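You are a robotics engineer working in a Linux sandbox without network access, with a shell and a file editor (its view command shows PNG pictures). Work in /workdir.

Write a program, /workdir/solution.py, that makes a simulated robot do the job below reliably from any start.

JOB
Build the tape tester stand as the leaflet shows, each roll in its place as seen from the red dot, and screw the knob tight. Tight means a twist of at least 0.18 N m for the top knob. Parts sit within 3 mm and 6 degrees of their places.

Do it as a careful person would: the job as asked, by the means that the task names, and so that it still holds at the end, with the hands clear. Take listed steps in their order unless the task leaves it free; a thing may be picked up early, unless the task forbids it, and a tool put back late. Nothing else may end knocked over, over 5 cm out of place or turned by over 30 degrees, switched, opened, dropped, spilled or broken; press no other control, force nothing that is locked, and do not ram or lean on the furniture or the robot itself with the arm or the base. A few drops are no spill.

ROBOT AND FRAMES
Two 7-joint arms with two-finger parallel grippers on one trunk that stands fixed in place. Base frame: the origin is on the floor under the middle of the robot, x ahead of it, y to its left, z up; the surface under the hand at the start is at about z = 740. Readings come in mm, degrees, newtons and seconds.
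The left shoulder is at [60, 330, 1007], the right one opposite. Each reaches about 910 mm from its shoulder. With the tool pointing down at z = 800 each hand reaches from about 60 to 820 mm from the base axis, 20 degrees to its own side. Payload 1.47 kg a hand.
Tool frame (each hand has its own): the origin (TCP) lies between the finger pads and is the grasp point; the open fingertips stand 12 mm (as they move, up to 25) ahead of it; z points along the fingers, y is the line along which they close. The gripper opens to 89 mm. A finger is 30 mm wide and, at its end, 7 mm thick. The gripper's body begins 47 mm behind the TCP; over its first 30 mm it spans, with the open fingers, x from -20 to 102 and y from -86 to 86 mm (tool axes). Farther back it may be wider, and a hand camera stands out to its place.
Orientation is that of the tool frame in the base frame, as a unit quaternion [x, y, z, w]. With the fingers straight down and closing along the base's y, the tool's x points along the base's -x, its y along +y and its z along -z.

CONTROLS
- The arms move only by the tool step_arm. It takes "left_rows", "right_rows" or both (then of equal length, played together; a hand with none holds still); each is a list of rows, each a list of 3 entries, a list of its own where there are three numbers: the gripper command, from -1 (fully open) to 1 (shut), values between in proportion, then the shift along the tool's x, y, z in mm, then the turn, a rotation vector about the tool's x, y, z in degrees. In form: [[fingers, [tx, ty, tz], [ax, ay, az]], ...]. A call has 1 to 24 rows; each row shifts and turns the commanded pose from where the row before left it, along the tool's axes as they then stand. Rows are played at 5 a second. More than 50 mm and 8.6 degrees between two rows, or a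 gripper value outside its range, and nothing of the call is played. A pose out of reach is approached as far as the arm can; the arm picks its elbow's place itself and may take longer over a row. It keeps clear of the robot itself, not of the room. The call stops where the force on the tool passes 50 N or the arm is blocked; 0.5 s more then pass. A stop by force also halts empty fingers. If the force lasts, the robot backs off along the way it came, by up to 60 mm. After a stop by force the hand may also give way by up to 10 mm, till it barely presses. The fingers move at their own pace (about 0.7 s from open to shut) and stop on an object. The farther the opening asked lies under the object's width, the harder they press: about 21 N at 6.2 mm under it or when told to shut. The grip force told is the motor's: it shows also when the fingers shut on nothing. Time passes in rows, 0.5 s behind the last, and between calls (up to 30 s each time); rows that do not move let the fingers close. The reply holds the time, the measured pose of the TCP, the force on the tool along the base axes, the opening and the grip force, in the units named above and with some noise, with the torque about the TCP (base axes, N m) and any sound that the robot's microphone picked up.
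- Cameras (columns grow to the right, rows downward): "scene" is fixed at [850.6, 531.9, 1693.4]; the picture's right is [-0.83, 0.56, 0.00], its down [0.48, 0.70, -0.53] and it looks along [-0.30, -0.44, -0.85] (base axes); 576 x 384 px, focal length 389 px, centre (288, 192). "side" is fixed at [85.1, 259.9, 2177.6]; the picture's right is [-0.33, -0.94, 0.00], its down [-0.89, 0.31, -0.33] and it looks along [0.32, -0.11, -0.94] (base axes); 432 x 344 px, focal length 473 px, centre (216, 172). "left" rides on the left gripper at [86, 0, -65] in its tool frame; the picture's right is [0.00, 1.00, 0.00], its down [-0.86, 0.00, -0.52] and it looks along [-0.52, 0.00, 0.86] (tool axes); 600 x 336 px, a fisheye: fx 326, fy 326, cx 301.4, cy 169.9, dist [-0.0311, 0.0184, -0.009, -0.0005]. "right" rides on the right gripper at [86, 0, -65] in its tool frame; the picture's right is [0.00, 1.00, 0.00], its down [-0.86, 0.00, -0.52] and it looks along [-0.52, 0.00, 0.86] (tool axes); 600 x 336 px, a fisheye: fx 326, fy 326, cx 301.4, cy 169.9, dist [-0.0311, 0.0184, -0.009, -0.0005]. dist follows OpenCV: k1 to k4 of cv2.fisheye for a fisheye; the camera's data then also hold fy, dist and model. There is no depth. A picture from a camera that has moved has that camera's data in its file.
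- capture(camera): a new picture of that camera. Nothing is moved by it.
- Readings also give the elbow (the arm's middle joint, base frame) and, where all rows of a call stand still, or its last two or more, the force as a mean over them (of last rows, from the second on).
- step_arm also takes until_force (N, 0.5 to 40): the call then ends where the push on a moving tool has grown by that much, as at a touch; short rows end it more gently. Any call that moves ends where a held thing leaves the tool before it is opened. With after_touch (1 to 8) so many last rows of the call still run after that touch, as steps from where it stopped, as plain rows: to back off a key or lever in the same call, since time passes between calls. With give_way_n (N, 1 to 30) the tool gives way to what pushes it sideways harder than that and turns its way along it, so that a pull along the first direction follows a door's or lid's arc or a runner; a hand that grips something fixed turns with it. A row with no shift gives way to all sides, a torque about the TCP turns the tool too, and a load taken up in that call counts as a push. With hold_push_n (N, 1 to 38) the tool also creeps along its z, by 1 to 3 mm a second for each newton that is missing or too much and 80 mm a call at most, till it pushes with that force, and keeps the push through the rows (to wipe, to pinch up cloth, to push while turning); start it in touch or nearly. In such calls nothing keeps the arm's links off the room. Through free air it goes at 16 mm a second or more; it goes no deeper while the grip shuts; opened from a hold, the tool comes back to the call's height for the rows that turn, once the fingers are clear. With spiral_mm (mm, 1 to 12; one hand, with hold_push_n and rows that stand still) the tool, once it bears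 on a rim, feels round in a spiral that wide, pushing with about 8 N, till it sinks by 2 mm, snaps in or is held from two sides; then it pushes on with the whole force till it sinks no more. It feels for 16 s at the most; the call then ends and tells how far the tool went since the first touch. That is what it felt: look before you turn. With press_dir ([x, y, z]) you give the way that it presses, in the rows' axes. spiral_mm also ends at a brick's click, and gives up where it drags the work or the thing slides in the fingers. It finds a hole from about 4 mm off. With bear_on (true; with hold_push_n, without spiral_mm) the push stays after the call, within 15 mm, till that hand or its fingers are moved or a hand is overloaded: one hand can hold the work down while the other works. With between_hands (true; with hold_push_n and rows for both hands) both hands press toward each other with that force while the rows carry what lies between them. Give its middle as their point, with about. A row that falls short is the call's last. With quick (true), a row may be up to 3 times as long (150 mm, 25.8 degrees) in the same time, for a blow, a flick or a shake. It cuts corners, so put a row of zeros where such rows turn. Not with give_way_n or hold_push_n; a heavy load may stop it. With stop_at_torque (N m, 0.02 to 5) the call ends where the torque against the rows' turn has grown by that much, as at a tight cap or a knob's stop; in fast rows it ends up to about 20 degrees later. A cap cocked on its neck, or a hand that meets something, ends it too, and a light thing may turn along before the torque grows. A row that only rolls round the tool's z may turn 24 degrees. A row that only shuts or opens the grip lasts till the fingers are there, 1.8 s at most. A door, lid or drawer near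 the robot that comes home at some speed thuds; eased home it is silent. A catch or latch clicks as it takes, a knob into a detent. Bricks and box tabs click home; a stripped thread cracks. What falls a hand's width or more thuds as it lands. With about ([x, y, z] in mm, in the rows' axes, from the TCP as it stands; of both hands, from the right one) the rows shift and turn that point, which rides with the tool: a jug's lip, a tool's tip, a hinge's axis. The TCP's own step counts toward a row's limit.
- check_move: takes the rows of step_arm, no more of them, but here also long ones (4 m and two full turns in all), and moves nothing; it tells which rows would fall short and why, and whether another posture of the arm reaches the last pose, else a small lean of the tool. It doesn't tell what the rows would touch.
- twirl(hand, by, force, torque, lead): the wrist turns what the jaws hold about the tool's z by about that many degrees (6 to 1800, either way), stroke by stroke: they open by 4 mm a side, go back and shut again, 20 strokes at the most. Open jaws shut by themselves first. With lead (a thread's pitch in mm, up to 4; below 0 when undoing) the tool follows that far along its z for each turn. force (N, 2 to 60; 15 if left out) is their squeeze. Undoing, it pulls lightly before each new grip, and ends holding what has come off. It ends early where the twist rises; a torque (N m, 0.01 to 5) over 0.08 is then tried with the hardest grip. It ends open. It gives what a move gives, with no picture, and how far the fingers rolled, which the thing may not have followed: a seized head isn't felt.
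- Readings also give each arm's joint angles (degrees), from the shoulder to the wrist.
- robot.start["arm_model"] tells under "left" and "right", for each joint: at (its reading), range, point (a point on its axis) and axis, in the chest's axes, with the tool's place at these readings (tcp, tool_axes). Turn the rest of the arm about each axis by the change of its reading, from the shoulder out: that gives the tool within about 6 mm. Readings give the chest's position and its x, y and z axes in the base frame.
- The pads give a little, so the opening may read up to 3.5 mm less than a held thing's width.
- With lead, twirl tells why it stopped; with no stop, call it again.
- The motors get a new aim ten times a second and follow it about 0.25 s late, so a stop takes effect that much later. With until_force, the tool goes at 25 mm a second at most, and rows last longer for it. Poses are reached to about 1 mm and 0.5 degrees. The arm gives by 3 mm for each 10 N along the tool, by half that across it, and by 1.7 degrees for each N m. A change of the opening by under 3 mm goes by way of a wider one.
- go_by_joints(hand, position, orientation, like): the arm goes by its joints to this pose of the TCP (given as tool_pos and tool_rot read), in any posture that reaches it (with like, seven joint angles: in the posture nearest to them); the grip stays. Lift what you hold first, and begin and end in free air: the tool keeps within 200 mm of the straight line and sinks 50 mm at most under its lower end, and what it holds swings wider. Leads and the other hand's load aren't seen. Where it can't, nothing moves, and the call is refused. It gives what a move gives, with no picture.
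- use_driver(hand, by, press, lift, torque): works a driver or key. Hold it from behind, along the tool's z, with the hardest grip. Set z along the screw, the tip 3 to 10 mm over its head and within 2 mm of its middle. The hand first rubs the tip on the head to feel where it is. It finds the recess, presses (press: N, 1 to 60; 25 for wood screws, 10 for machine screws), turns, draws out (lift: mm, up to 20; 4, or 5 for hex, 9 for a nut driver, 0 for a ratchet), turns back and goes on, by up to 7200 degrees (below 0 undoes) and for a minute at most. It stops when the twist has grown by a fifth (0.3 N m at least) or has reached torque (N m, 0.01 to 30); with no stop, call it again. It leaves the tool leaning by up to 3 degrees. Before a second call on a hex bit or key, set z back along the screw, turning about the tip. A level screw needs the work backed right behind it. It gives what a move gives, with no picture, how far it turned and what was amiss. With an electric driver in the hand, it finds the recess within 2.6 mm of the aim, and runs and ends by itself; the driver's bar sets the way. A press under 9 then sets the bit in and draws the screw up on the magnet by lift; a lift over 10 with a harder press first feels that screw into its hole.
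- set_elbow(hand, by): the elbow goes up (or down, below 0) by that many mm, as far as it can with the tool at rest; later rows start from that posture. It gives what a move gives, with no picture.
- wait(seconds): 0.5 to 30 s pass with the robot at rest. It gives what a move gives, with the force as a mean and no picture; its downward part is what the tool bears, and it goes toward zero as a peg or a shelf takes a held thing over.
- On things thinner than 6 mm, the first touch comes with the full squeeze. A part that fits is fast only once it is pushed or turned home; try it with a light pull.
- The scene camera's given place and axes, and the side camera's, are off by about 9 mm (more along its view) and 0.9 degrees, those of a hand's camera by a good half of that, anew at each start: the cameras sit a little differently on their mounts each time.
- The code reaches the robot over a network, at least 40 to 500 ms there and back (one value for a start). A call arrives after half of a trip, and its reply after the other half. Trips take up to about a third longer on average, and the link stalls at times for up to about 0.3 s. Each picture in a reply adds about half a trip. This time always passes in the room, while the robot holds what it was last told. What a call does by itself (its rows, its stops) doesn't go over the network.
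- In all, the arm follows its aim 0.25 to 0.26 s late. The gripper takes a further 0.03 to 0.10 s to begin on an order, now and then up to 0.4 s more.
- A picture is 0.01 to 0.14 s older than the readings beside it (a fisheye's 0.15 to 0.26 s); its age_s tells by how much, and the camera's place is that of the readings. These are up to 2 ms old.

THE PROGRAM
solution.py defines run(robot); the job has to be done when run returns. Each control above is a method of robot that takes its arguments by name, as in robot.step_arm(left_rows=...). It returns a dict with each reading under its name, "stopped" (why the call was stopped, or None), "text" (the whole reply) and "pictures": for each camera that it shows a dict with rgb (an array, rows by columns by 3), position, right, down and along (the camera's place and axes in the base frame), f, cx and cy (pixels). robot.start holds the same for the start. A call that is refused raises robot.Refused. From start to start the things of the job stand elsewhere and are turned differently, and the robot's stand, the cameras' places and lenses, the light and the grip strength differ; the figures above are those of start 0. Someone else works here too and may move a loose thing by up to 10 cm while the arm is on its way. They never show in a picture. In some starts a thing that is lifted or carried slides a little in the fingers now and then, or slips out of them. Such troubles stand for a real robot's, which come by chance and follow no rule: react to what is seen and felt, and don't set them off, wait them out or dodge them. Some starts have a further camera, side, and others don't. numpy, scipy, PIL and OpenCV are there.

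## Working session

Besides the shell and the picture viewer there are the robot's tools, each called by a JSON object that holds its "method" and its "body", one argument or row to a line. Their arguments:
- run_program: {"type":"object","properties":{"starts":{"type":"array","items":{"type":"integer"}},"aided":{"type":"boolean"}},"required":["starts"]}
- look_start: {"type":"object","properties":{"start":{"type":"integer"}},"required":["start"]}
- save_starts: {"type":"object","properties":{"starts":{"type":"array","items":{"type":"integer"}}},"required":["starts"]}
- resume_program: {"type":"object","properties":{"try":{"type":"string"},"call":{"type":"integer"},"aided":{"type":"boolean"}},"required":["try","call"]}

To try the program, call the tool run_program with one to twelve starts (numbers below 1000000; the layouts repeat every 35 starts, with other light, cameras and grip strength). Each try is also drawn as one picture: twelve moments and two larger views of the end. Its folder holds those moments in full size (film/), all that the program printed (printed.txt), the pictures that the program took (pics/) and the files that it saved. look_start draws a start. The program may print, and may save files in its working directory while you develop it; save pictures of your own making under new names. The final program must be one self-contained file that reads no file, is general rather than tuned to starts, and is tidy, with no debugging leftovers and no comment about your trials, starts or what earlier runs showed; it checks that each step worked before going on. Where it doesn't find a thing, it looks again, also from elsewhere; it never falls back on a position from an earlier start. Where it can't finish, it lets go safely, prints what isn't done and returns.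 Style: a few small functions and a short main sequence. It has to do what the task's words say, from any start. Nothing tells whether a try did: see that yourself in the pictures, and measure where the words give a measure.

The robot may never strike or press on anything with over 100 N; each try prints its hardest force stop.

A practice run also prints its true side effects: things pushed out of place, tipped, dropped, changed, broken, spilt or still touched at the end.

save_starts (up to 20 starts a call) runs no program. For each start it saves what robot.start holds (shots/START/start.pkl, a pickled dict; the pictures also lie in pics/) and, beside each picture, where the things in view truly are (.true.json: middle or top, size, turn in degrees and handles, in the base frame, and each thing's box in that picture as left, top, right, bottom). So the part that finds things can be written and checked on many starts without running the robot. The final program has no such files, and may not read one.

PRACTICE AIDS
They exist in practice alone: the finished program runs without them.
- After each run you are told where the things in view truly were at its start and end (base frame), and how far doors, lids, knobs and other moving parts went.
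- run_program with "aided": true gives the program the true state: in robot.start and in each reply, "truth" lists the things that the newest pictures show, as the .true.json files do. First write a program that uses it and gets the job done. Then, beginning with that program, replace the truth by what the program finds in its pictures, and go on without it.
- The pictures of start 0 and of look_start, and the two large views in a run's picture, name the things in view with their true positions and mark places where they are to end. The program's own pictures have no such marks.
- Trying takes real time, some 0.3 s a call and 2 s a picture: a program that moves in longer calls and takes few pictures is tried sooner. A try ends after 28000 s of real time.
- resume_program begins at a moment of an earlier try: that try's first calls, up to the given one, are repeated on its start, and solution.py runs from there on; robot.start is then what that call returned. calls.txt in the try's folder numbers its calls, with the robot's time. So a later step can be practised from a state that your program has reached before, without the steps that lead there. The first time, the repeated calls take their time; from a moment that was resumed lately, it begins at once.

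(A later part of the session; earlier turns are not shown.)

```bash
cd /workdir && ls && ls src dev runs runs/009_start1 && wc -l src/* && cat dev/build.sh && cat src/10_head.py src/20_see.py
```

```text
__pycache__
dev
pics
runs
shots
solution.py
src
start0
view
dev:
M008.pkl
ba1.py
ba2.py
base.py
build.sh
col1.py
collect1.py
explore1.py
explore2.py
explore3.py
explore4.py
geo.py
lib0.py
m0left.npy
meas.py
mont.py
t2.py
t3.py
t_cal.py
t_dim.py
t_fit.py
t_plan.py
t_see.py
test_ik.py
v1.py
x005.npy
x007.npy

runs:
003_start0
004_start0
005_start0
006_start0
007_start0
008_start1
008_start12
008_start2
008_start6
009_start1

runs/009_start1:
calls.txt
film.png
log.txt
printed.txt
solution.py
states.pkl
views.pkl

src:
10_head.py
20_see.py
30_fit.py
40_world.py
50_plan.py
60_hand.py
70_job.py
80_run.py
90_dev.py
   97 src/10_head.py
  123 src/20_see.py
  163 src/30_fit.py
  178 src/40_world.py
  150 src/50_plan.py
  111 src/60_hand.py
  245 src/70_job.py
   53 src/80_run.py
   51 src/90_dev.py
 1171 total
#!/bin/bash
# build.sh [dev [extra files]] : concatenates src into solution.py
cd /workdir
cat src/[0-8]*.py > solution.py
if [ "$1" = dev ]; then shift; cat src/90_dev.py "$@" >> solution.py; fi
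python -m py_compile solution.py && wc -l solution.py
"""Build the tape tester stand: pegs, rolls, shelf, pegs, rolls, knob.

Lengths are in mm and angles in degrees, in the base frame. A hand's pose is
[x, y, z, yaw, lean]: the TCP, the direction of the hand's camera side, and how
far the fingers point toward that side. The fingers always close level.
"""
from collections import defaultdict
from contextlib import suppress
from dataclasses import dataclass, field
from functools import partial
from itertools import product

import cv2
import numpy as np
from scipy.ndimage import gaussian_filter1d, map_coordinates
from scipy.optimize import least_squares, linear_sum_assignment
from scipy.spatial.transform import Rotation

TABLE = 740.0
UP = np.array([0.0, 0.0, 1.0])
SIGN = {"left": 1, "right": -1}


class Trouble(Exception):
    """A step did not work out."""


# ---------------------------------------------------------------- geometry

def wrap(angle):
    return (angle + 180.0) % 360.0 - 180.0


def heading(angle):
    a = np.radians(angle)
    return np.stack([np.cos(a), np.sin(a), np.zeros_like(a)], -1)


def bearing(v):
    return np.degrees(np.arctan2(v[..., 1], v[..., 0]))


def norm(v):
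    return np.linalg.norm(v, axis=-1)


def unit(v):
    return v / (norm(v)[..., None] + 1e-9)


def dot(a, b):
    return (a * b).sum(-1)


def circle(centre, radius, count):
    return centre + radius * heading(np.arange(count) * 360.0 / count)


def tool_axes(pose):
    """The tool's x, y and z as the columns of a matrix, for one pose or many."""
    side, lean = heading(pose[..., 3]), np.radians(pose[..., 4:5])
    x = side * np.cos(lean) + UP * np.sin(lean)
    z = side * np.sin(lean) - UP * np.cos(lean)
    return np.stack([x, np.cross(z, x), z], -1)


def shoulder(side):
    return np.array([60.0, 330.0 * SIGN[side], 1007.0])


def posture(side, pose):
    """Joint angles with the elbow straight up, and whether they are comfortable."""
    upper, fore = 297.7, 351.2
    axes = tool_axes(pose)
    x, z = axes[..., 0], axes[..., 2]
    flange = pose[..., :3] - 247.0 * z - shoulder(side)
    forearm = unit(flange * [1, 1, 0])
    for _ in range(8):
        offset = unit(forearm - dot(forearm, z)[..., None] * z)
        wrist = flange - 76.0 * offset
        span, out = norm(wrist), norm(wrist[..., :2])
        rise = np.arctan2(wrist[..., 2], out)
        bend = [np.arccos(np.clip((a * a + span ** 2 - b * b) / (2 * a * span), -1, 1))
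                for a, b in ((upper, fore), (fore, upper))]
        pitch = rise - bend[1] - np.radians(12.75)
        level = unit(wrist * [1, 1, 0])
        forearm = level * np.cos(pitch)[..., None] + UP * np.sin(pitch)[..., None]
    across = np.cross(UP, level)
    j2 = 79.84 - np.degrees(rise + bend[0])
    j5 = np.degrees(np.arctan2(-dot(z, across), dot(z, np.cross(across, forearm))))
    j6 = np.degrees(np.arccos(np.clip(dot(forearm, z), -1, 1)))
    j7 = np.degrees(np.arctan2(dot(np.cross(x, offset), z), dot(x, offset)))
    s = SIGN[side]
    joints = np.stack([-s * bearing(wrist), j2, 0 * j2, 90 - j2 - np.degrees(pitch), s * j5, j6, s * j7], -1)
    elbow_y = upper * np.cos(rise + bend[0]) * level[..., 1]
    off_wall = (side == "left") | (elbow_y > np.minimum(-55, wrist[..., 1]))
    return joints, off_wall & (span < 640) & (out > 190) & (abs(j5) < 80) & (j6 > 22) & (abs(j7) < 166)


# ------------------------------------------------------------------ seeing

class View:
    """A hand camera's picture, with the camera's true mount and the table made neutral."""

    def __init__(self, picture, tcp, mount, grey):
        self.picture, self.tcp = picture, tcp
        self.set_mount(mount)
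        self.rgb = (picture["rgb"] / grey).astype(np.float32)
        self.hue, self.saturation, value = cv2.split(cv2.cvtColor(self.rgb, cv2.COLOR_RGB2HSV))
        self.wood = self.tint(27, 62, 0.1) & (self.rgb[..., 0] - self.rgb[..., 2] > 0.22)
        fingers = (value < 0.45) & (self.saturation < 0.35) & (np.arange(len(value))[:, None] > 205)
        self.clear = 1 - cv2.morphologyEx(fingers.astype(np.float32), cv2.MORPH_OPEN, np.ones((7, 7)))

    def set_mount(self, mount):
        """The mount is the lens's offset from the TCP and its small turn, both in the stated axes."""
        axes = stated_axes(self.picture)
        self.eye = self.tcp + mount[:3] @ axes
        self.axes = Rotation.from_rotvec(mount[3:], degrees=True).as_matrix().T @ axes

    def project(self, points):
        q = (points - self.eye) @ self.axes.T
        r = norm(q[..., :2]) + 1e-9
        angle = np.minimum(np.arctan2(r, q[..., 2]), 1.3)
        bent = angle * np.polyval([*self.picture["dist"][::-1], 1], angle * angle)
        return q[..., :2] * (self.picture["f"] * bent / r)[..., None] + [self.picture["cx"], self.picture["cy"]]

    def read(self, image, pixels):
        pixels = pixels.astype(np.float32)
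        return cv2.remap(image.astype(np.float32), pixels, None, cv2.INTER_LINEAR, borderValue=0)

    def tint(self, low, high, saturation):
        return (self.hue > low) & (self.hue < high) & (self.saturation > saturation)


def stated_axes(picture):
    return np.array([picture[k] for k in ("right", "down", "along")])


def table_grey(picture):
    rgb = picture["rgb"].reshape(-1, 3).astype(float)
    return np.median(rgb[(rgb.min(1) > 60) & (rgb[:, 2] > 0.8 * rgb.max(1))], 0)


CELL = 1.5


def grid(low, high):
    x, y = np.meshgrid(np.arange(low[0], high[0], CELL), np.arange(low[1], high[1], CELL), indexing="ij")
    return np.stack([x, y, np.full_like(x, TABLE)], -1).astype(np.float32)


def ring_mean(image, inner, outer):
    steps = np.arange(-int(outer / CELL) - 1, int(outer / CELL) + 2) * CELL
    r = np.hypot(steps[:, None], steps)
    kernel = np.clip((r - inner) / CELL + 0.5, 0, 1) * np.clip((outer - r) / CELL + 0.5, 0, 1)
    return cv2.filter2D(image, -1, kernel / kernel.sum())


def signs_of_things(view, cells):
    """Per kind of thing: how much each table cell looks like its middle, and whether it is in sight."""
    low, middle, high = (view.project(cells + h * UP) for h in (6, 21, 36))
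    wood = view.read(view.wood, middle)
    brown = [view.read(view.tint(10, 28, 0.25), level) for level in (low, middle, high)]
    green = view.read(view.tint(120, 175, 0.12), middle)
    colour = np.log(view.read(view.rgb, middle) + 0.12)
    core, tape, bore, around = (ring_mean(colour, *r) for r in ((13.7, 15.5), (17, 20), (0, 11), (26, 32)))
    blotchy = np.sqrt(abs(ring_mean(colour ** 2, 17, 20) - tape ** 2).sum(2))
    white = core.min(2) - np.maximum(tape.min(2), ring_mean(colour, 10, 12.5).min(2))
    paper = cv2.blur(np.log(view.read(view.rgb.min(2), low) + 0.12), (3, 3))
    clear = view.read(view.clear, middle)
    small, large = ring_mean(clear, 0, 24), ring_mean(clear, 55, 85)
    return {
        "foot": (ring_mean(wood, 64, 75) - ring_mean(wood, 82, 92), large),
        "shelf": (ring_mean(wood, 55, 65) - ring_mean(wood, 71, 77), large),
        "peg": (np.minimum(ring_mean(brown[0], 0, 8), ring_mean(brown[2], 0, 8)) - ring_mean(brown[1], 26, 32), small),
        "knob": (ring_mean(green, 0, 14) - ring_mean(green, 24, 30), small),
        "roll": (2 * np.minimum(norm(tape - bore), norm(tape - around)) - 2 * blotchy + 2 * np.maximum(white, 0), small),
        "tray": (view.read(view.wood, low), small),
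        "edge": (np.clip(cv2.filter2D(paper, -1, np.c_[[-1.0, 0, 0, 0, 0, 0, 1]]) / 0.3, 0, 1), small),
    }


def likeness(views, cells):
    """Blend the signs from all views, the steep ones counting most."""
    total, weights = defaultdict(float), defaultdict(lambda: 1e-3)
    for view in views:
        steep = unit(view.eye - cells)[..., 2] ** 6
        for kind, (score, seen) in signs_of_things(view, cells).items():
            weight = steep * np.clip(seen * 10 - 9, 0, 1)
            total[kind] += weight * score
            weights[kind] += weight
    return {kind: total[kind] / weights[kind] for kind in total}


def peaks(cells, score, least, apart):
    score, found = score.copy(), []
    while score.max() > least:
        found.append(cells.reshape(-1, 3)[score.argmax()].astype(float))
        score[norm(cells - found[-1]) < apart] = 0
    return found


def find_leaflet(cells, edge):
    """The middle of the leaflet's lower edge, and the way that it leans."""
    best = (0, None, None)
    for yaw in np.arange(-15.0, 15.1, 1.0):
        half = 210 * heading(yaw + 90)[1::-1] / CELL
        kernel = cv2.line(np.zeros((81, 285)), *(np.round([142, 40] + s * half).astype(int) for s in (1, -1)), 1)
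        match = cv2.filter2D(edge, -1, kernel / kernel.sum(), borderType=cv2.BORDER_CONSTANT)
        if match.max() > best[0]:
            best = match.max(), cells.reshape(-1, 3)[match.argmax()].astype(float), yaw
    return best


def find_trays(cells, wood):
    """The four corners of each tray."""
    solid = cv2.morphologyEx((wood > 0.5).astype(np.uint8), cv2.MORPH_OPEN, np.ones((11, 11)))
    patches = [p for p in cv2.findContours(solid, cv2.RETR_EXTERNAL, cv2.CHAIN_APPROX_SIMPLE)[0]
               if cv2.contourArea(p) * CELL ** 2 > 9000]
    return [cells[0, 0, :2] + CELL * cv2.boxPoints(cv2.minAreaRect(p))[:, ::-1] for p in patches]
```

```bash
cd /workdir && cat src/30_fit.py src/40_world.py
```

```text
# --------------------------------------------------------------- measuring
# A thing's place is [x, y, z, tilt about x, tilt about y, yaw] of the middle of its
# base. Its outline has a row for each edge point: the point, the outward direction,
# the colour that grows outward (none: any change), and the half in which it shows.

ANY, DARK, PALE, WOOD, RED = (0, 0, 0), (0.2, 0.4, 0.4), (-0.3, -0.35, -0.35), (-0.7, 0, 0.7), (-0.7, 0.7, 0)
WHOLE, NEAR, FAR = 0, 1, -1


def loop(height, radius, colour, half=WHOLE, centre=0.0):
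    out = circle(0.0, 1.0, int(10 + 1.6 * radius))
    return np.c_[centre + height * UP + radius * out, out, np.tile([*colour, half], (len(out), 1))]


def square(height, width, colour):
    out = np.repeat(circle(0.0, 1.0, 4), 6, 0)
    along = np.tile(np.linspace(-0.35, 0.35, 6), 4)[:, None] * np.cross(UP, out)
    return np.c_[height * UP + width * (out / 2 + along), out, np.tile([*colour, WHOLE], (len(out), 1))]


def slot(tier, index):
    """The middle of a hole's mouth, in the frame of the foot (tier 0) or the shelf (tier 1)."""
    rho, height = ((50.8, 24.0), (43.75, 15.0))[tier]
    return rho * heading(45.0 + 90.0 * index) + height * UP


def peg_outline(centre=0.0, sunk=0.0):
    return np.vstack([loop(36.7, 12.9, DARK, FAR, centre), loop(38, 11.6, PALE, NEAR, centre),
                      loop(max(sunk, 1.5), 12.9, DARK, NEAR, centre)])


def roll_outline(centre=0.0):
    return np.vstack([loop(20.2, 13.8, DARK, WHOLE, centre), loop(20.2, 16.2, PALE, WHOLE, centre),
                      loop(20.2, 21.55, ANY, WHOLE, centre)])


RIMS = loop(24, 77.9, WOOD), loop(15, 69.1, WOOD)


def deck_outline(tier, pegs=(), rolls=()):
    """The foot or the shelf, with the pegs and rolls that are on it."""
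    edges = [RIMS[tier]] + [loop(24, 7, RED, WHOLE, 64 * heading(0.0))] * (tier == 0)
    for index in range(4):
        mouth = slot(tier, index)
        edges.append(roll_outline(mouth) if index in rolls else
                     peg_outline(mouth - 10 * UP, 10) if index in pegs else loop(0, 13.4, DARK, WHOLE, mouth))
    return np.vstack(edges)


OUTLINES = {
    "foot": deck_outline(0),
    "shelf": np.vstack([deck_outline(1), square(51, 12.7, DARK)]),
    "peg": peg_outline(),
    "roll": np.vstack([roll_outline(), loop(0, 21.5, ANY, NEAR)]),
    "knob": np.vstack([loop(25.2, 13.6, (1, 0, 0), FAR), loop(26, 12, PALE, NEAR), loop(9, 15.3, (1, 0, 0), NEAR)]),
}


def attitude(place):
    tilt = Rotation.from_rotvec(place[..., 3:6] * [1, 1, 0], degrees=True)
    return (tilt * Rotation.from_rotvec(place[..., 5:6] * UP, degrees=True)).as_matrix()


def placed(points, place):
    return points @ np.swapaxes(attitude(place), -1, -2) + place[..., None, :3]


def in_sight(view, outline, place):
    """The outline's rows that face the camera inside the picture, and their normals there."""
    points, out = placed(outline[:, :3], place), outline[:, 3:6] @ attitude(place).T
    pixels = view.project(points)
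    tangent = view.project(points + np.cross(attitude(place)[:, 2], out)) - pixels
    normals = unit(tangent[:, ::-1] * [1, -1])
    normals *= np.sign(dot(normals, view.project(points + out) - pixels))[:, None]
    facing = dot(out, unit(view.eye - points))
    shown = (outline[:, 9] == WHOLE) | (outline[:, 9] * facing > np.where(outline[:, 9] == NEAR, 0.08, 0.0))
    shown &= ((pixels > 4) & (pixels < np.array(view.rgb.shape[1::-1]) - 5)).all(1)
    return outline[shown], normals[shown]


def contrast(change, outline):
    colour = outline[:, 6:9]
    return np.where(colour.any(1), dot(change, colour), 0.6 * norm(change))


def edges_near(view, outline, place, reach):
    """Look along the outline's normals for edges. Gives the distance to them as a function of the place."""
    outline, normals = in_sight(view, outline, place)
    pixels = view.project(placed(outline[:, :3], place))
    steps = np.arange(-reach - 2, reach + 2.01, 0.25)
    rgb = view.read(view.rgb, pixels + steps[:, None, None] * normals)
    slope = contrast(4 * gaussian_filter1d(rgb, 2.5, axis=0, order=1), outline)[7:-7]
    best, each = slope[1:-1].argmax(0) + 1, np.arange(len(pixels))
    before, peak, after = (slope[best + k, each] for k in (-1, 0, 1))
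    found = (peak >= np.maximum(before, after)) & (peak > 0.012 + 0.02 * rgb.mean((0, 2)))
    shift = steps[7 + best] + 0.125 * (before - after) / np.minimum(before - 2 * peak + after, -1e-9)
    points, normals, edges = outline[found, :3], normals[found], (pixels + shift[:, None] * normals)[found]
    return lambda at: dot(view.project(placed(points, at)) - edges, normals), len(outline)


def rough_fit(view, outline, guess, freedom):
    """Try many places round the guess and keep the one with the most contrast along the outline."""
    outline, normals = in_sight(view, outline, guess)
    random, best = np.random.default_rng(0), guess
    for scale, width in ((1.0, 3.0), (0.4, 2.0), (0.15, 1.5)):
        places = best + scale * random.normal(size=(600, len(freedom))) @ freedom
        pixels = view.project(placed(outline[:, :3], places))
        outer, inner = (np.log(view.read(view.rgb, pixels + s * width * normals) + 0.12) for s in (1, -1))
        best = places[np.clip(contrast(outer - inner, outline), -0.1, 0.35).mean(1).argmax()]
    return best


def fit(view, outline, guess, freedom):
    """The place that matches the picture, and the share of the outline that it finds there.

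    Each row of freedom is a way in which the place may be off, by about that much."""
    if len(in_sight(view, outline, guess)[0]) < 12:
        return guess, 0.0
    place = rough_fit(view, outline, guess, freedom)
    amounts = np.linalg.lstsq(freedom.T, place - guess, rcond=None)[0]
    for reach in (3.0, 2.0, 1.5):
        distance, count = edges_near(view, outline, place, reach)
        amounts = least_squares(lambda u: np.r_[np.arcsinh(distance(guess + u @ freedom) / 0.4), u], amounts,
                                loss="soft_l1", f_scale=1.0).x
        place = guess + amounts @ freedom
    return place, (abs(distance(place)) < 0.9).sum() / count


def freedom(sideways, up=0.0, tilt=0.0, yaw=0.0):
    spread = np.array([sideways, sideways, up, tilt, tilt, yaw])
    return np.diag(spread)[spread > 0]


def dot_side(views, places):
    """The direction of the red dot from the foot's middle."""
    redness = 0.0
    for view, place in zip(views, places):
        rgb = view.read(view.rgb, view.project(circle(place[:3] + 24 * UP, 64.0, 180)[None]))[0]
        redness += np.log((rgb[:, 0] + 0.1) / (rgb[:, 1] + 0.1))
    return 2.0 * gaussian_filter1d(redness, 2, mode="wrap").argmax()


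def hole_phase(view, centre):
    """The shelf's yaw, from the four dark holes."""
    light = view.read(view.rgb[..., 0], view.project(circle(centre + 15 * UP, 43.75, 180)[None]))[0]
    return -np.degrees(np.angle(np.fft.rfft(light)[4])) / 4


def solve_mount(views, places, mount):
    """The camera's mount and the foot's place that agree best with all the views."""
    distances = [edges_near(view, OUTLINES["foot"], place, 1.5)[0] for view, place in zip(views, places)]

    def misfit(unknown):
        for view in views:
            view.set_mount(unknown[:6])
        place = np.array([*unknown[6:8], TABLE, 0, 0, unknown[8]])
        return np.concatenate([distance(place) for distance in distances] + [(unknown[:6] - mount) / [20, 20, 20, 2, 2, 2]])

    start = least_squares(misfit, np.r_[mount, places[0][[0, 1, 5]]]).x
    best = least_squares(misfit, start, loss="cauchy", f_scale=0.3)
    return best.x[:6], np.array([*best.x[6:8], TABLE, 0, 0, best.x[8]]), np.median(abs(misfit(best.x)))


# --------------------------------------------------------------- the table

@dataclass(frozen=True)
class Kind:
    width: float      # where the fingers take it
    height: float
    radius: float
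    tips: tuple       # heights of the fingertips over its base, the best first
    travel: float     # how far it goes down from the first touch to its seat


KINDS = {"peg": Kind(26, 38, 13, (16,), 10), "roll": Kind(43, 20, 21.5, (5, 10, 14), 28),
         "shelf": Kind(29, 51, 69, (26,), 66), "knob": Kind(31, 26, 16, (7, 13), 0)}
# Hue and saturation of the tapes, and each tier's rolls anticlockwise from the red dot.
TAPES = {"red": (3, 0.56), "orange": (29, 0.6), "yellow": (48, 0.57), "green": (102, 0.36),
         "teal": (181, 0.42), "blue": (224, 0.43), "purple": (275, 0.42), "pink": (342, 0.24)}
TIERS = (("yellow", "green", "blue", "red"), ("orange", "teal", "purple", "pink"))
SHELF_SEAT, STUD_TOP = 89.0, 155.0


@dataclass(eq=False)
class Part:
    kind: str
    place: np.ndarray
    name: str


@dataclass
class Stand:
    """What is built so far. The decks are the places of the foot and, later, the shelf."""
    decks: list
    pegs: tuple = field(default_factory=lambda: ([], []))
    rolls: tuple = field(default_factory=lambda: ([], []))

    def outline(self):
        tier = len(self.decks) - 1
        return deck_outline(tier, self.pegs[tier], self.rolls[tier])

    def move_to(self, place):
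        shift = place - self.decks[-1]
        self.decks = [deck + shift * [1, 1, 0, 0, 0, 1] for deck in self.decks[:-1]] + [place]

    def seat(self, kind, index):
        """The place where a part belongs."""
        deck = self.decks[-1]
        if kind in ("shelf", "knob"):
            return deck + [0, 0, SHELF_SEAT if kind == "shelf" else KINDS["shelf"].height, 0, 0, 0]
        mouth = placed(slot(len(self.decks) - 1, index)[None], deck)[0]
        return np.r_[mouth - (10 * UP if kind == "peg" else 0), 0, 0, 0]

    def blocks(self):
        foot = self.decks[0]
        rows = [column(foot, r, h) for r, h in ((78, 24), (13, SHELF_SEAT), (9, 141), (5, STUD_TOP))]
        rows += [column(shelf, r, h) for shelf in self.decks[1:] for r, h in ((69, 15), (15, 51))]
        for tier, deck in enumerate(self.decks):
            mouths = placed(np.array([slot(tier, index) for index in range(4)]), deck)
            rows += [column(mouths[index], 13, 28) for index in self.pegs[tier]]
            rows += [column(mouths[index], 21.5, 20) for index in self.rolls[tier]]
        return rows


def column(base, radius, height):
    return wall(base, base, radius, base[2] + height)


def wall(start, end, radius, top):
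    """Everything under top and within radius of a line on the table is blocked."""
    return [*start[:2], *end[:2], radius, top]


@dataclass
class World:
    stand: Stand
    wanted: list
    loose: list = field(default_factory=list)
    trays: list = field(default_factory=list)
    leaflet: np.ndarray = None
    back: float = 0.0         # the way in which the leaflet leans
    right_wall: float = -460.0

    def behind_leaflet(self, points):
        return dot((points - self.leaflet) * [1, 1, 0], heading(self.back))

    def tray_depth(self, point):
        """How far inside a tray the point lies; below 0 if outside."""
        return max([cv2.pointPolygonTest(tray.astype(np.float32), point[:2].tolist(), True) for tray in self.trays],
                   default=-1000)

    def blocks(self, without=None):
        back, left = heading(self.back), heading(self.back + 90)
        rows = self.stand.blocks()
        for part in self.loose:
            if part is not without and part.kind == "shelf":
                rows += [column(part.place, 69, 15), column(part.place, 15, 51)]
            elif part is not without:
                rows.append(column(part.place, KINDS[part.kind].radius, KINDS[part.kind].height))
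        rows += [wall(tray[k - 1], tray[k], 6, TABLE + 11) for tray in self.trays for k in range(4)]
        rows += [wall(self.leaflet + d * back - 215 * left, self.leaflet + d * back + 215 * left, 8, TABLE + 1.8 * d + 12)
                 for d in range(5, 160, 10)]
        rows.append(wall(self.leaflet + 285 * back - 900 * left, self.leaflet + 285 * back + 900 * left, 100, 3000))
        rows.append(wall((0, self.right_wall - 100), (1200, self.right_wall - 100), 100, 3000))
        return np.array(rows)


def best_view(views, point):
    def merit(view):
        rim = view.project(circle(point + 20 * UP, 25.0, 12)[None])
        return view.read(view.clear, rim).min() + unit(view.eye - point)[2]
    return max(views, key=merit)


def measure(view, kind, place, spread=3.0):
    return fit(view, OUTLINES[kind], place, freedom(spread, yaw=spread * (kind == "shelf")))


def name_rolls(views, rolls, names):
    """Give each roll the wanted colour that it is most like."""
    def chroma(hue, saturation):
        return saturation * heading(float(hue))

    seen = []
    for roll in rolls:
        view = best_view(views, roll.place[:3])
        tape = np.median(view.read(view.rgb, view.project(circle(roll.place[:3] + 20 * UP, 19.0, 24)[None])), 1)
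        seen.append(chroma(*cv2.cvtColor(tape[None], cv2.COLOR_RGB2HSV)[0, 0, :2]))
    cost = norm(np.reshape(seen, (-1, 1, 3)) - np.reshape([chroma(*TAPES[name]) for name in names], (-1, 3))) ** 2
    pairs = zip(*linear_sum_assignment(cost))
    return [Part("roll", rolls[i].place, names[j]) for i, j in pairs if cost[i, j] < 0.3 ** 2]


def find_parts(world, views, cells, like):
    """Fill in the trays and the loose parts that are still wanted."""
    behind, beside = world.behind_leaflet(cells), dot(cells - world.leaflet, heading(world.back + 90))
    free = (behind < 150) & ((behind < -8) | (abs(beside) > 218)) & (norm(cells - world.stand.decks[0][:3]) > 86)
    shelves = peaks(cells, like["shelf"] * free, 0.65, 100)[:"shelf" in world.wanted]
    for centre in shelves:
        free &= norm(cells - centre) > 76
    world.trays = find_trays(cells, like["tray"] * free)
    world.loose = []
    for kind, least in (("shelf", 0), ("peg", 0.7), ("roll", 0.4), ("knob", 0.4)):
        found = []
        for centre in shelves if kind == "shelf" else peaks(cells, like[kind] * free, least, 24)[:14]:
            view = best_view(views, centre)
            floor = TABLE + 4 * (world.tray_depth(centre) > 0)
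            place, share = measure(view, kind, np.r_[centre[:2], floor, 0, 0, hole_phase(view, centre)])
            if share > 0.55:
                found.append(Part(kind, place, kind))
                free &= norm((cells - place[:3])[..., :2]) > KINDS[kind].radius + 10
        colours = [name for name in world.wanted if name in TAPES]
        world.loose += name_rolls(views, found, colours) if kind == "roll" else found[:world.wanted.count(kind)]
    world.right_wall = min([world.right_wall] + [part.place[1] - 120 for part in world.loose])


def scan(view, outline, guess, span=120):
    """The level shift of a round outline that gives the most contrast."""
    outline, normals = in_sight(view, outline, guess)
    steps = np.arange(-span, span + 1, 3.0)
    shifts = np.stack(np.meshgrid(steps, steps, [0.0]), -1).reshape(-1, 1, 3)
    pixels = view.project(placed(outline[:, :3], guess) + shifts)
    outer, inner = (np.log(view.read(view.rgb, pixels + s * 3 * normals) + 0.12) for s in (1, -1))
    return guess + np.r_[shifts[np.clip(contrast(outer - inner, outline), -0.1, 0.35).sum(1).argmax(), 0], 0, 0, 0]


def find_stand(view, stand, least=0.4):
    """Measure the stand where it was, else search round there. Gives how far it has moved."""
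    before, tier, outline = stand.decks[-1], len(stand.decks) - 1, stand.outline()
    place, share = fit(view, outline, before, freedom(1.5, yaw=1.5))
    if share < least:
        rim = RIMS[tier]
        centre = fit(view, rim, scan(view, rim, before), freedom(3))[0]
        tries = [fit(view, outline, centre + [0, 0, 0, 0, 0, turn], freedom(1.5, yaw=4)) for turn in range(-40, 41, 10)]
        place, share = max(tries, key=lambda t: t[1])
    if share < least:
        raise Trouble("the stand is not in sight")
    stand.move_to(place)
    return norm(place[:2] - before[:2]) + abs(place[5] - before[5])
```

```bash
cd /workdir && cat src/50_plan.py src/60_hand.py
```

```text
# ---------------------------------------------------------------- planning

LEANS = (-15.0, 0.0, 12.0, 25.0, 35.0, 43.0, 50.0)
YAWS = np.arange(0.0, 360.0, 10.0)
CRUISE = 985.0
PARKED = {"left": np.array([350.0, 600, 1100, 0, 0]), "right": np.array([380.0, -330, 1150, 0, 0])}


@dataclass
class Hold:
    """How a part sits in the hand: its base in the tool frame, the lean at which it is upright, its yaw there."""
    kind: str
    offset: np.ndarray
    lean: float
    twist: float = 0.0

    def pose(self, base, yaw):
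        """The hand's pose, or poses, with the part's base there."""
        pose = np.stack(np.broadcast_arrays(0.0, 0.0, 0.0, yaw, self.lean), -1)
        pose[..., :3] = base[:3] - tool_axes(pose) @ self.offset
        return pose

    def place(self, pose):
        return np.r_[pose[:3] + tool_axes(pose) @ self.offset, 0, 0, pose[3] + self.twist]

    def balls(self):
        rim = circle(11 * UP, KINDS[self.kind].radius - 9, 16) @ tool_axes(np.array([0, 0, 0, 0, self.lean]))
        return np.c_[self.offset + rim, np.full(16, 11)]


def finger_length(opening):
    return np.interp(opening, [26, 45, 65, 89], [25, 23.5, 20, 12])


def planned_hold(kind, lean, tips):
    """The hold whose lowest fingertip corner is so far over the part's base."""
    x, slant = np.clip(-lean / 3, -11, 11), np.radians(lean)
    rise = tips + (15 - abs(x)) * abs(np.sin(slant))
    return Hold(kind, np.array([x - rise * np.sin(slant), 0, finger_length(KINDS[kind].width) + rise * np.cos(slant)]), lean)


def hand_balls(opening, shut_to):
    """Balls (x, y, z, radius) in the tool frame that fill the hand, with the fingers at two openings."""
    balls = [(-44, 0, -92, 19), (-44, 0, -110, 19), (87, 0, -77, 18), (99, 0, -84, 19), (62, 0, -108, 15),
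             (0, 0, -170, 42), (0, 0, -210, 46), (0, 0, -250, 52)]
    balls += [(x, y, -62, 17) for x in (-4, 12) for y in (-38, -13, 13, 38)]
    balls += [(x, y, z, 23) for x in (-15, 15) for y in (-32, 0, 32) for z in (-95, -132)]
    for width in (opening, shut_to):
        tip = finger_length(width)
        for s in (1, -1):
            balls += [(x, s * (width / 2 + 4), tip - 3.5, 4) for x in (-12, -6, 0, 6, 12)]
            balls += [(x, s * (width / 2 + 7), tip - z, 8) for x in (-8, 8) for z in (17, 30, 43)]
            balls += [(0, s * (width / 2 + y), tip - z, 13) for y, z in ((22, 52), (36, 72))]
    return np.array(balls, float)


def clearance(side, poses, balls, blocks):
    """The least gap between the hand and anything else, the other hand included."""
    other = PARKED["left" if side == "right" else "right"]
    blocks = np.vstack([blocks, wall(other - 300 * np.eye(5)[0], other + 60 * np.eye(5)[0], 100, 3000)])
    points = poses[..., None, :3] + balls[:, :3] @ np.swapaxes(tool_axes(poses), -1, -2)
    gap = points[..., 2] - TABLE
    for block in blocks:
        line, off = block[2:4] - block[:2], points[..., :2] - block[:2]
        off = off - np.clip(off @ line / (line @ line + 1e-9), 0, 1)[..., None] * line
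        gap = np.minimum(gap, np.hypot(np.maximum(norm(off) - block[4], 0), np.maximum(points[..., 2] - block[5], 0)))
    return (gap - balls[:, 3]).min(-1)


def comfortable(side, pose):
    return posture(side, pose)[1] & (abs(turn_of(side, pose)) < 156)


def turn_of(side, pose):
    """The hand's yaw as counted from the direction of the arm."""
    return wrap(pose[..., 3] - bearing(pose[..., :3] - shoulder(side)))


def shifted(pose, up=0.0, ahead=0.0, left=0.0):
    moved = np.array(pose)
    moved[..., :3] += up * UP + ahead * heading(pose[..., 3]) + left * heading(pose[..., 3] + 90)
    return moved


def way_up(world, side, pose, balls, blocks):
    """A pose at cruising height, in front of the leaflet, with a free straight way from this one."""
    inward = unit((shoulder(side) - pose[:3]) * [1, 1, 0])
    for pull in range(0, 241, 30):
        top = np.r_[pose[:2] + pull * inward[:2], max(CRUISE, pose[2]), pose[3:]]
        if world.behind_leaflet(top[:3]) < 0 and posture(side, top)[1]:
            if clearance(side, np.linspace(pose, top, 12)[1:], balls, blocks).min() > 0:
                return top
    raise Trouble("there is no free way up from there")


def discomfort(side, poses, balls, blocks, rise):
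    """The cost of working at each of these poses, coming from rise above it."""
    gap = clearance(side, poses, balls, blocks)
    possible = (gap > 1) & comfortable(side, poses) & comfortable(side, shifted(poses, rise))
    return np.where(possible, 30 / np.maximum(gap, 1) + (turn_of(side, poses) / 90) ** 2, np.inf)


def placing_costs(side, hold, seat, yaws, blocks):
    width = KINDS[hold.kind].width
    return discomfort(side, hold.pose(seat, yaws), hand_balls(width + 10, width), blocks, KINDS[hold.kind].travel + 20)


def plans(world, part, seat, busy):
    """All ways to take the part and put it straight on its seat (if given), the best first."""
    kind, blocks, ways = KINDS[part.kind], world.blocks(part), []
    leans = (0.0,) if part.kind == "knob" and seat is not None else LEANS
    for side, lean, tips in product(SIGN, leans, kind.tips):
        hold = planned_hold(part.kind, lean, tips)
        poses = hold.pose(part.place, YAWS)
        if not posture(side, poses)[1].any():
            continue
        cost = discomfort(side, poses, hand_balls(kind.width + 18, kind.width), blocks, 45)
        if seat is not None and part.kind == "shelf":
            cost += np.tile(placing_costs(side, hold, seat, YAWS + seat[5] - part.place[5], blocks).reshape(4, 9).min(0), 4)
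        elif seat is not None:
            cost += placing_costs(side, hold, seat, YAWS, blocks).min()
        cost += ((lean - 22) / 18) ** 2 + (tips - kind.tips[0]) + 2 * (side != busy)
        ways += [(cost[k], side, hold, poses[k]) for k in np.argsort(cost)[:3] if cost[k] < np.inf]
    return sorted(ways, key=lambda way: way[0])


def placing_yaw(world, side, hold, seat):
    yaws = seat[5] - hold.twist + np.arange(0.0, 360.0, 90.0) if hold.kind == "shelf" else YAWS
    cost = placing_costs(side, hold, seat, yaws, world.blocks())
    if cost.min() == np.inf:
        raise Trouble(f"the {hold.kind} can't be placed as it is held")
    return yaws[cost.argmin()]


def free_spot(world, side, hold):
    """The hand's pose for setting its part down on bare table, where it is easy to take up again."""
    blocks, foot = world.blocks(), world.stand.decks[0][:3]
    spots = np.stack(np.meshgrid(np.arange(360.0, 640, 20), np.arange(-360.0, 420, 20), [TABLE]), -1).reshape(-1, 3)
    line, off = blocks[:, 2:4] - blocks[:, :2], spots[:, None, :2] - blocks[:, :2]
    off -= np.clip(dot(off, line) / (dot(line, line) + 1e-9), 0, 1)[..., None] * line
    room = (norm(off) - blocks[:, 4]).min(1) - KINDS[hold.kind].radius
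    merit = np.minimum(room, 70) - 0.1 * norm(spots - foot) - 0.1 * abs(spots[:, 0] - 420)
    for k in np.argsort(-merit):
        if room[k] > 12 and world.tray_depth(spots[k]) < 0:
            cost = placing_costs(side, hold, spots[k], YAWS, blocks)
            if cost.min() < np.inf:
                return hold.pose(spots[k], YAWS[cost.argmin()])
    raise Trouble(f"there is no room to set the {hold.kind} down")


# ------------------------------------------------------------------ moving

class Hand:
    """One arm. Its aim is the commanded pose and its pose the measured one."""

    def __init__(self, robot, side):
        self.robot, self.side = robot, side
        self.opening, self.hold, self.mount, self.grey = 89.0, None, None, None
        self.note(robot.start)
        self.aim = self.pose.copy()

    def note(self, reply):
        yaw, pitch, _ = Rotation.from_quat(reply[f"{self.side}_tool_rot"]).as_euler("ZYX", degrees=True)
        self.pose = np.r_[reply[f"{self.side}_tool_pos"], yaw, -pitch]
        self.width, self.reply = reply[f"{self.side}_width"], reply

    def call(self, control, **arguments):
        try:
            self.note(getattr(self.robot, control)(**arguments))
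        except self.robot.Refused as refusal:
            raise Trouble(f"{control} was refused: {refusal}")
        if self.reply["stopped"]:
            self.aim = self.pose.copy()
        if self.hold and abs(self.width - KINDS[self.hold.kind].width) > 12:
            kind, self.hold = self.hold.kind, None
            raise Trouble(f"the {kind} has left the fingers")
        return not self.reply["stopped"]

    def play(self, poses, **options):
        """Go through these poses, one a row. Tells whether the call ran to its end."""
        rows, last = [], self.aim
        for pose in poses:
            axes = tool_axes(last)
            turn = Rotation.from_matrix(axes.T @ tool_axes(pose)).as_rotvec(degrees=True)
            rows.append([1 - 2 * self.opening / 89, ((pose - last)[:3] @ axes).tolist(), turn.tolist()])
            last = pose
        self.aim = np.array(last)
        return self.call("step_arm", **{f"{self.side}_rows": rows}, **options)

    def glide(self, goal, step=20.0, **options):
        """Go in a straight line. Tells whether the hand got there without touching anything."""
        goal = np.r_[goal[:3], self.aim[3] + wrap(goal[3] - self.aim[3]), goal[4]]
        count = int(max(norm((goal - self.aim)[:3]) / step, norm((goal - self.aim)[3:]) / 4)) + 1
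        poses = np.linspace(self.aim, goal, count + 1)[1:]
        if not all(self.play(poses[k:k + 24], **options) for k in range(0, count, 24)):
            return False
        if norm((self.pose - goal)[:3]) > 6:
            self.aim = self.pose.copy()
            raise Trouble("the arm fell short")
        return True

    def creep(self, goal, step=8.0):
        if not self.glide(goal, step, until_force=4):
            raise Trouble("the hand met something on its way")

    def grip(self, opening):
        self.opening = opening
        self.play([self.aim])

    def jump(self, pose):
        self.aim = np.array(pose)
        if not self.call("go_by_joints", hand=self.side, position=pose[:3].tolist(), like=posture(self.side, pose)[0].tolist(),
                         orientation=Rotation.from_matrix(tool_axes(pose)).as_quat().tolist()):
            raise Trouble("the arm was stopped on its way")

    def cruise(self, goal):
        """Cross high over the table in short hops, with the wrist turning the way that it can."""
        ends = [np.r_[pose[:3], turn_of(self.side, pose), pose[4]] for pose in (self.aim, goal)]
        count = int(np.ceil(max(abs(ends[1] - ends[0]) / [300, 300, 300, 70, 40]) - 0.002))
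        for pose in np.linspace(*ends, count + 1)[1:-1]:
            pose[3] += bearing(pose[:3] - shoulder(self.side))
            if posture(self.side, pose)[1]:
                self.jump(pose)
        if count:
            self.jump(goal)

    def way_up(self, world, pose):
        width = self.width if self.hold else self.opening
        balls = np.vstack([hand_balls(width, width)] + ([self.hold.balls()] if self.hold else []))
        return way_up(world, self.side, pose, balls, world.blocks())

    def rise(self, world):
        if self.aim[2] < CRUISE - 2 and not self.glide(self.way_up(world, self.aim)):
            raise Trouble("the hand met something on its way up")

    def travel(self, world, goal):
        """Go up, across and carefully down to the goal; a goal up high may be drawn in to be within reach."""
        top = self.way_up(world, goal)
        self.rise(world)
        self.cruise(top)
        if goal[2] < CRUISE:
            self.creep(goal)

    def look(self):
        self.call("wait", seconds=0.5)
        picture = self.robot.capture(camera=self.side)["pictures"][self.side]
        if self.mount is None:
            self.mount = np.r_[stated_axes(picture) @ (picture["position"] - self.pose[:3]), 0, 0, 0]
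            self.grey = table_grey(picture)
        return View(picture, self.pose[:3], self.mount, self.grey)


def engage(hands, world, side):
    """Park the other hand and give this one."""
    for hand in hands.values():
        if hand.side != side:
            hand.rise(world)
            hand.cruise(PARKED[hand.side])
    return hands.get(side)
```

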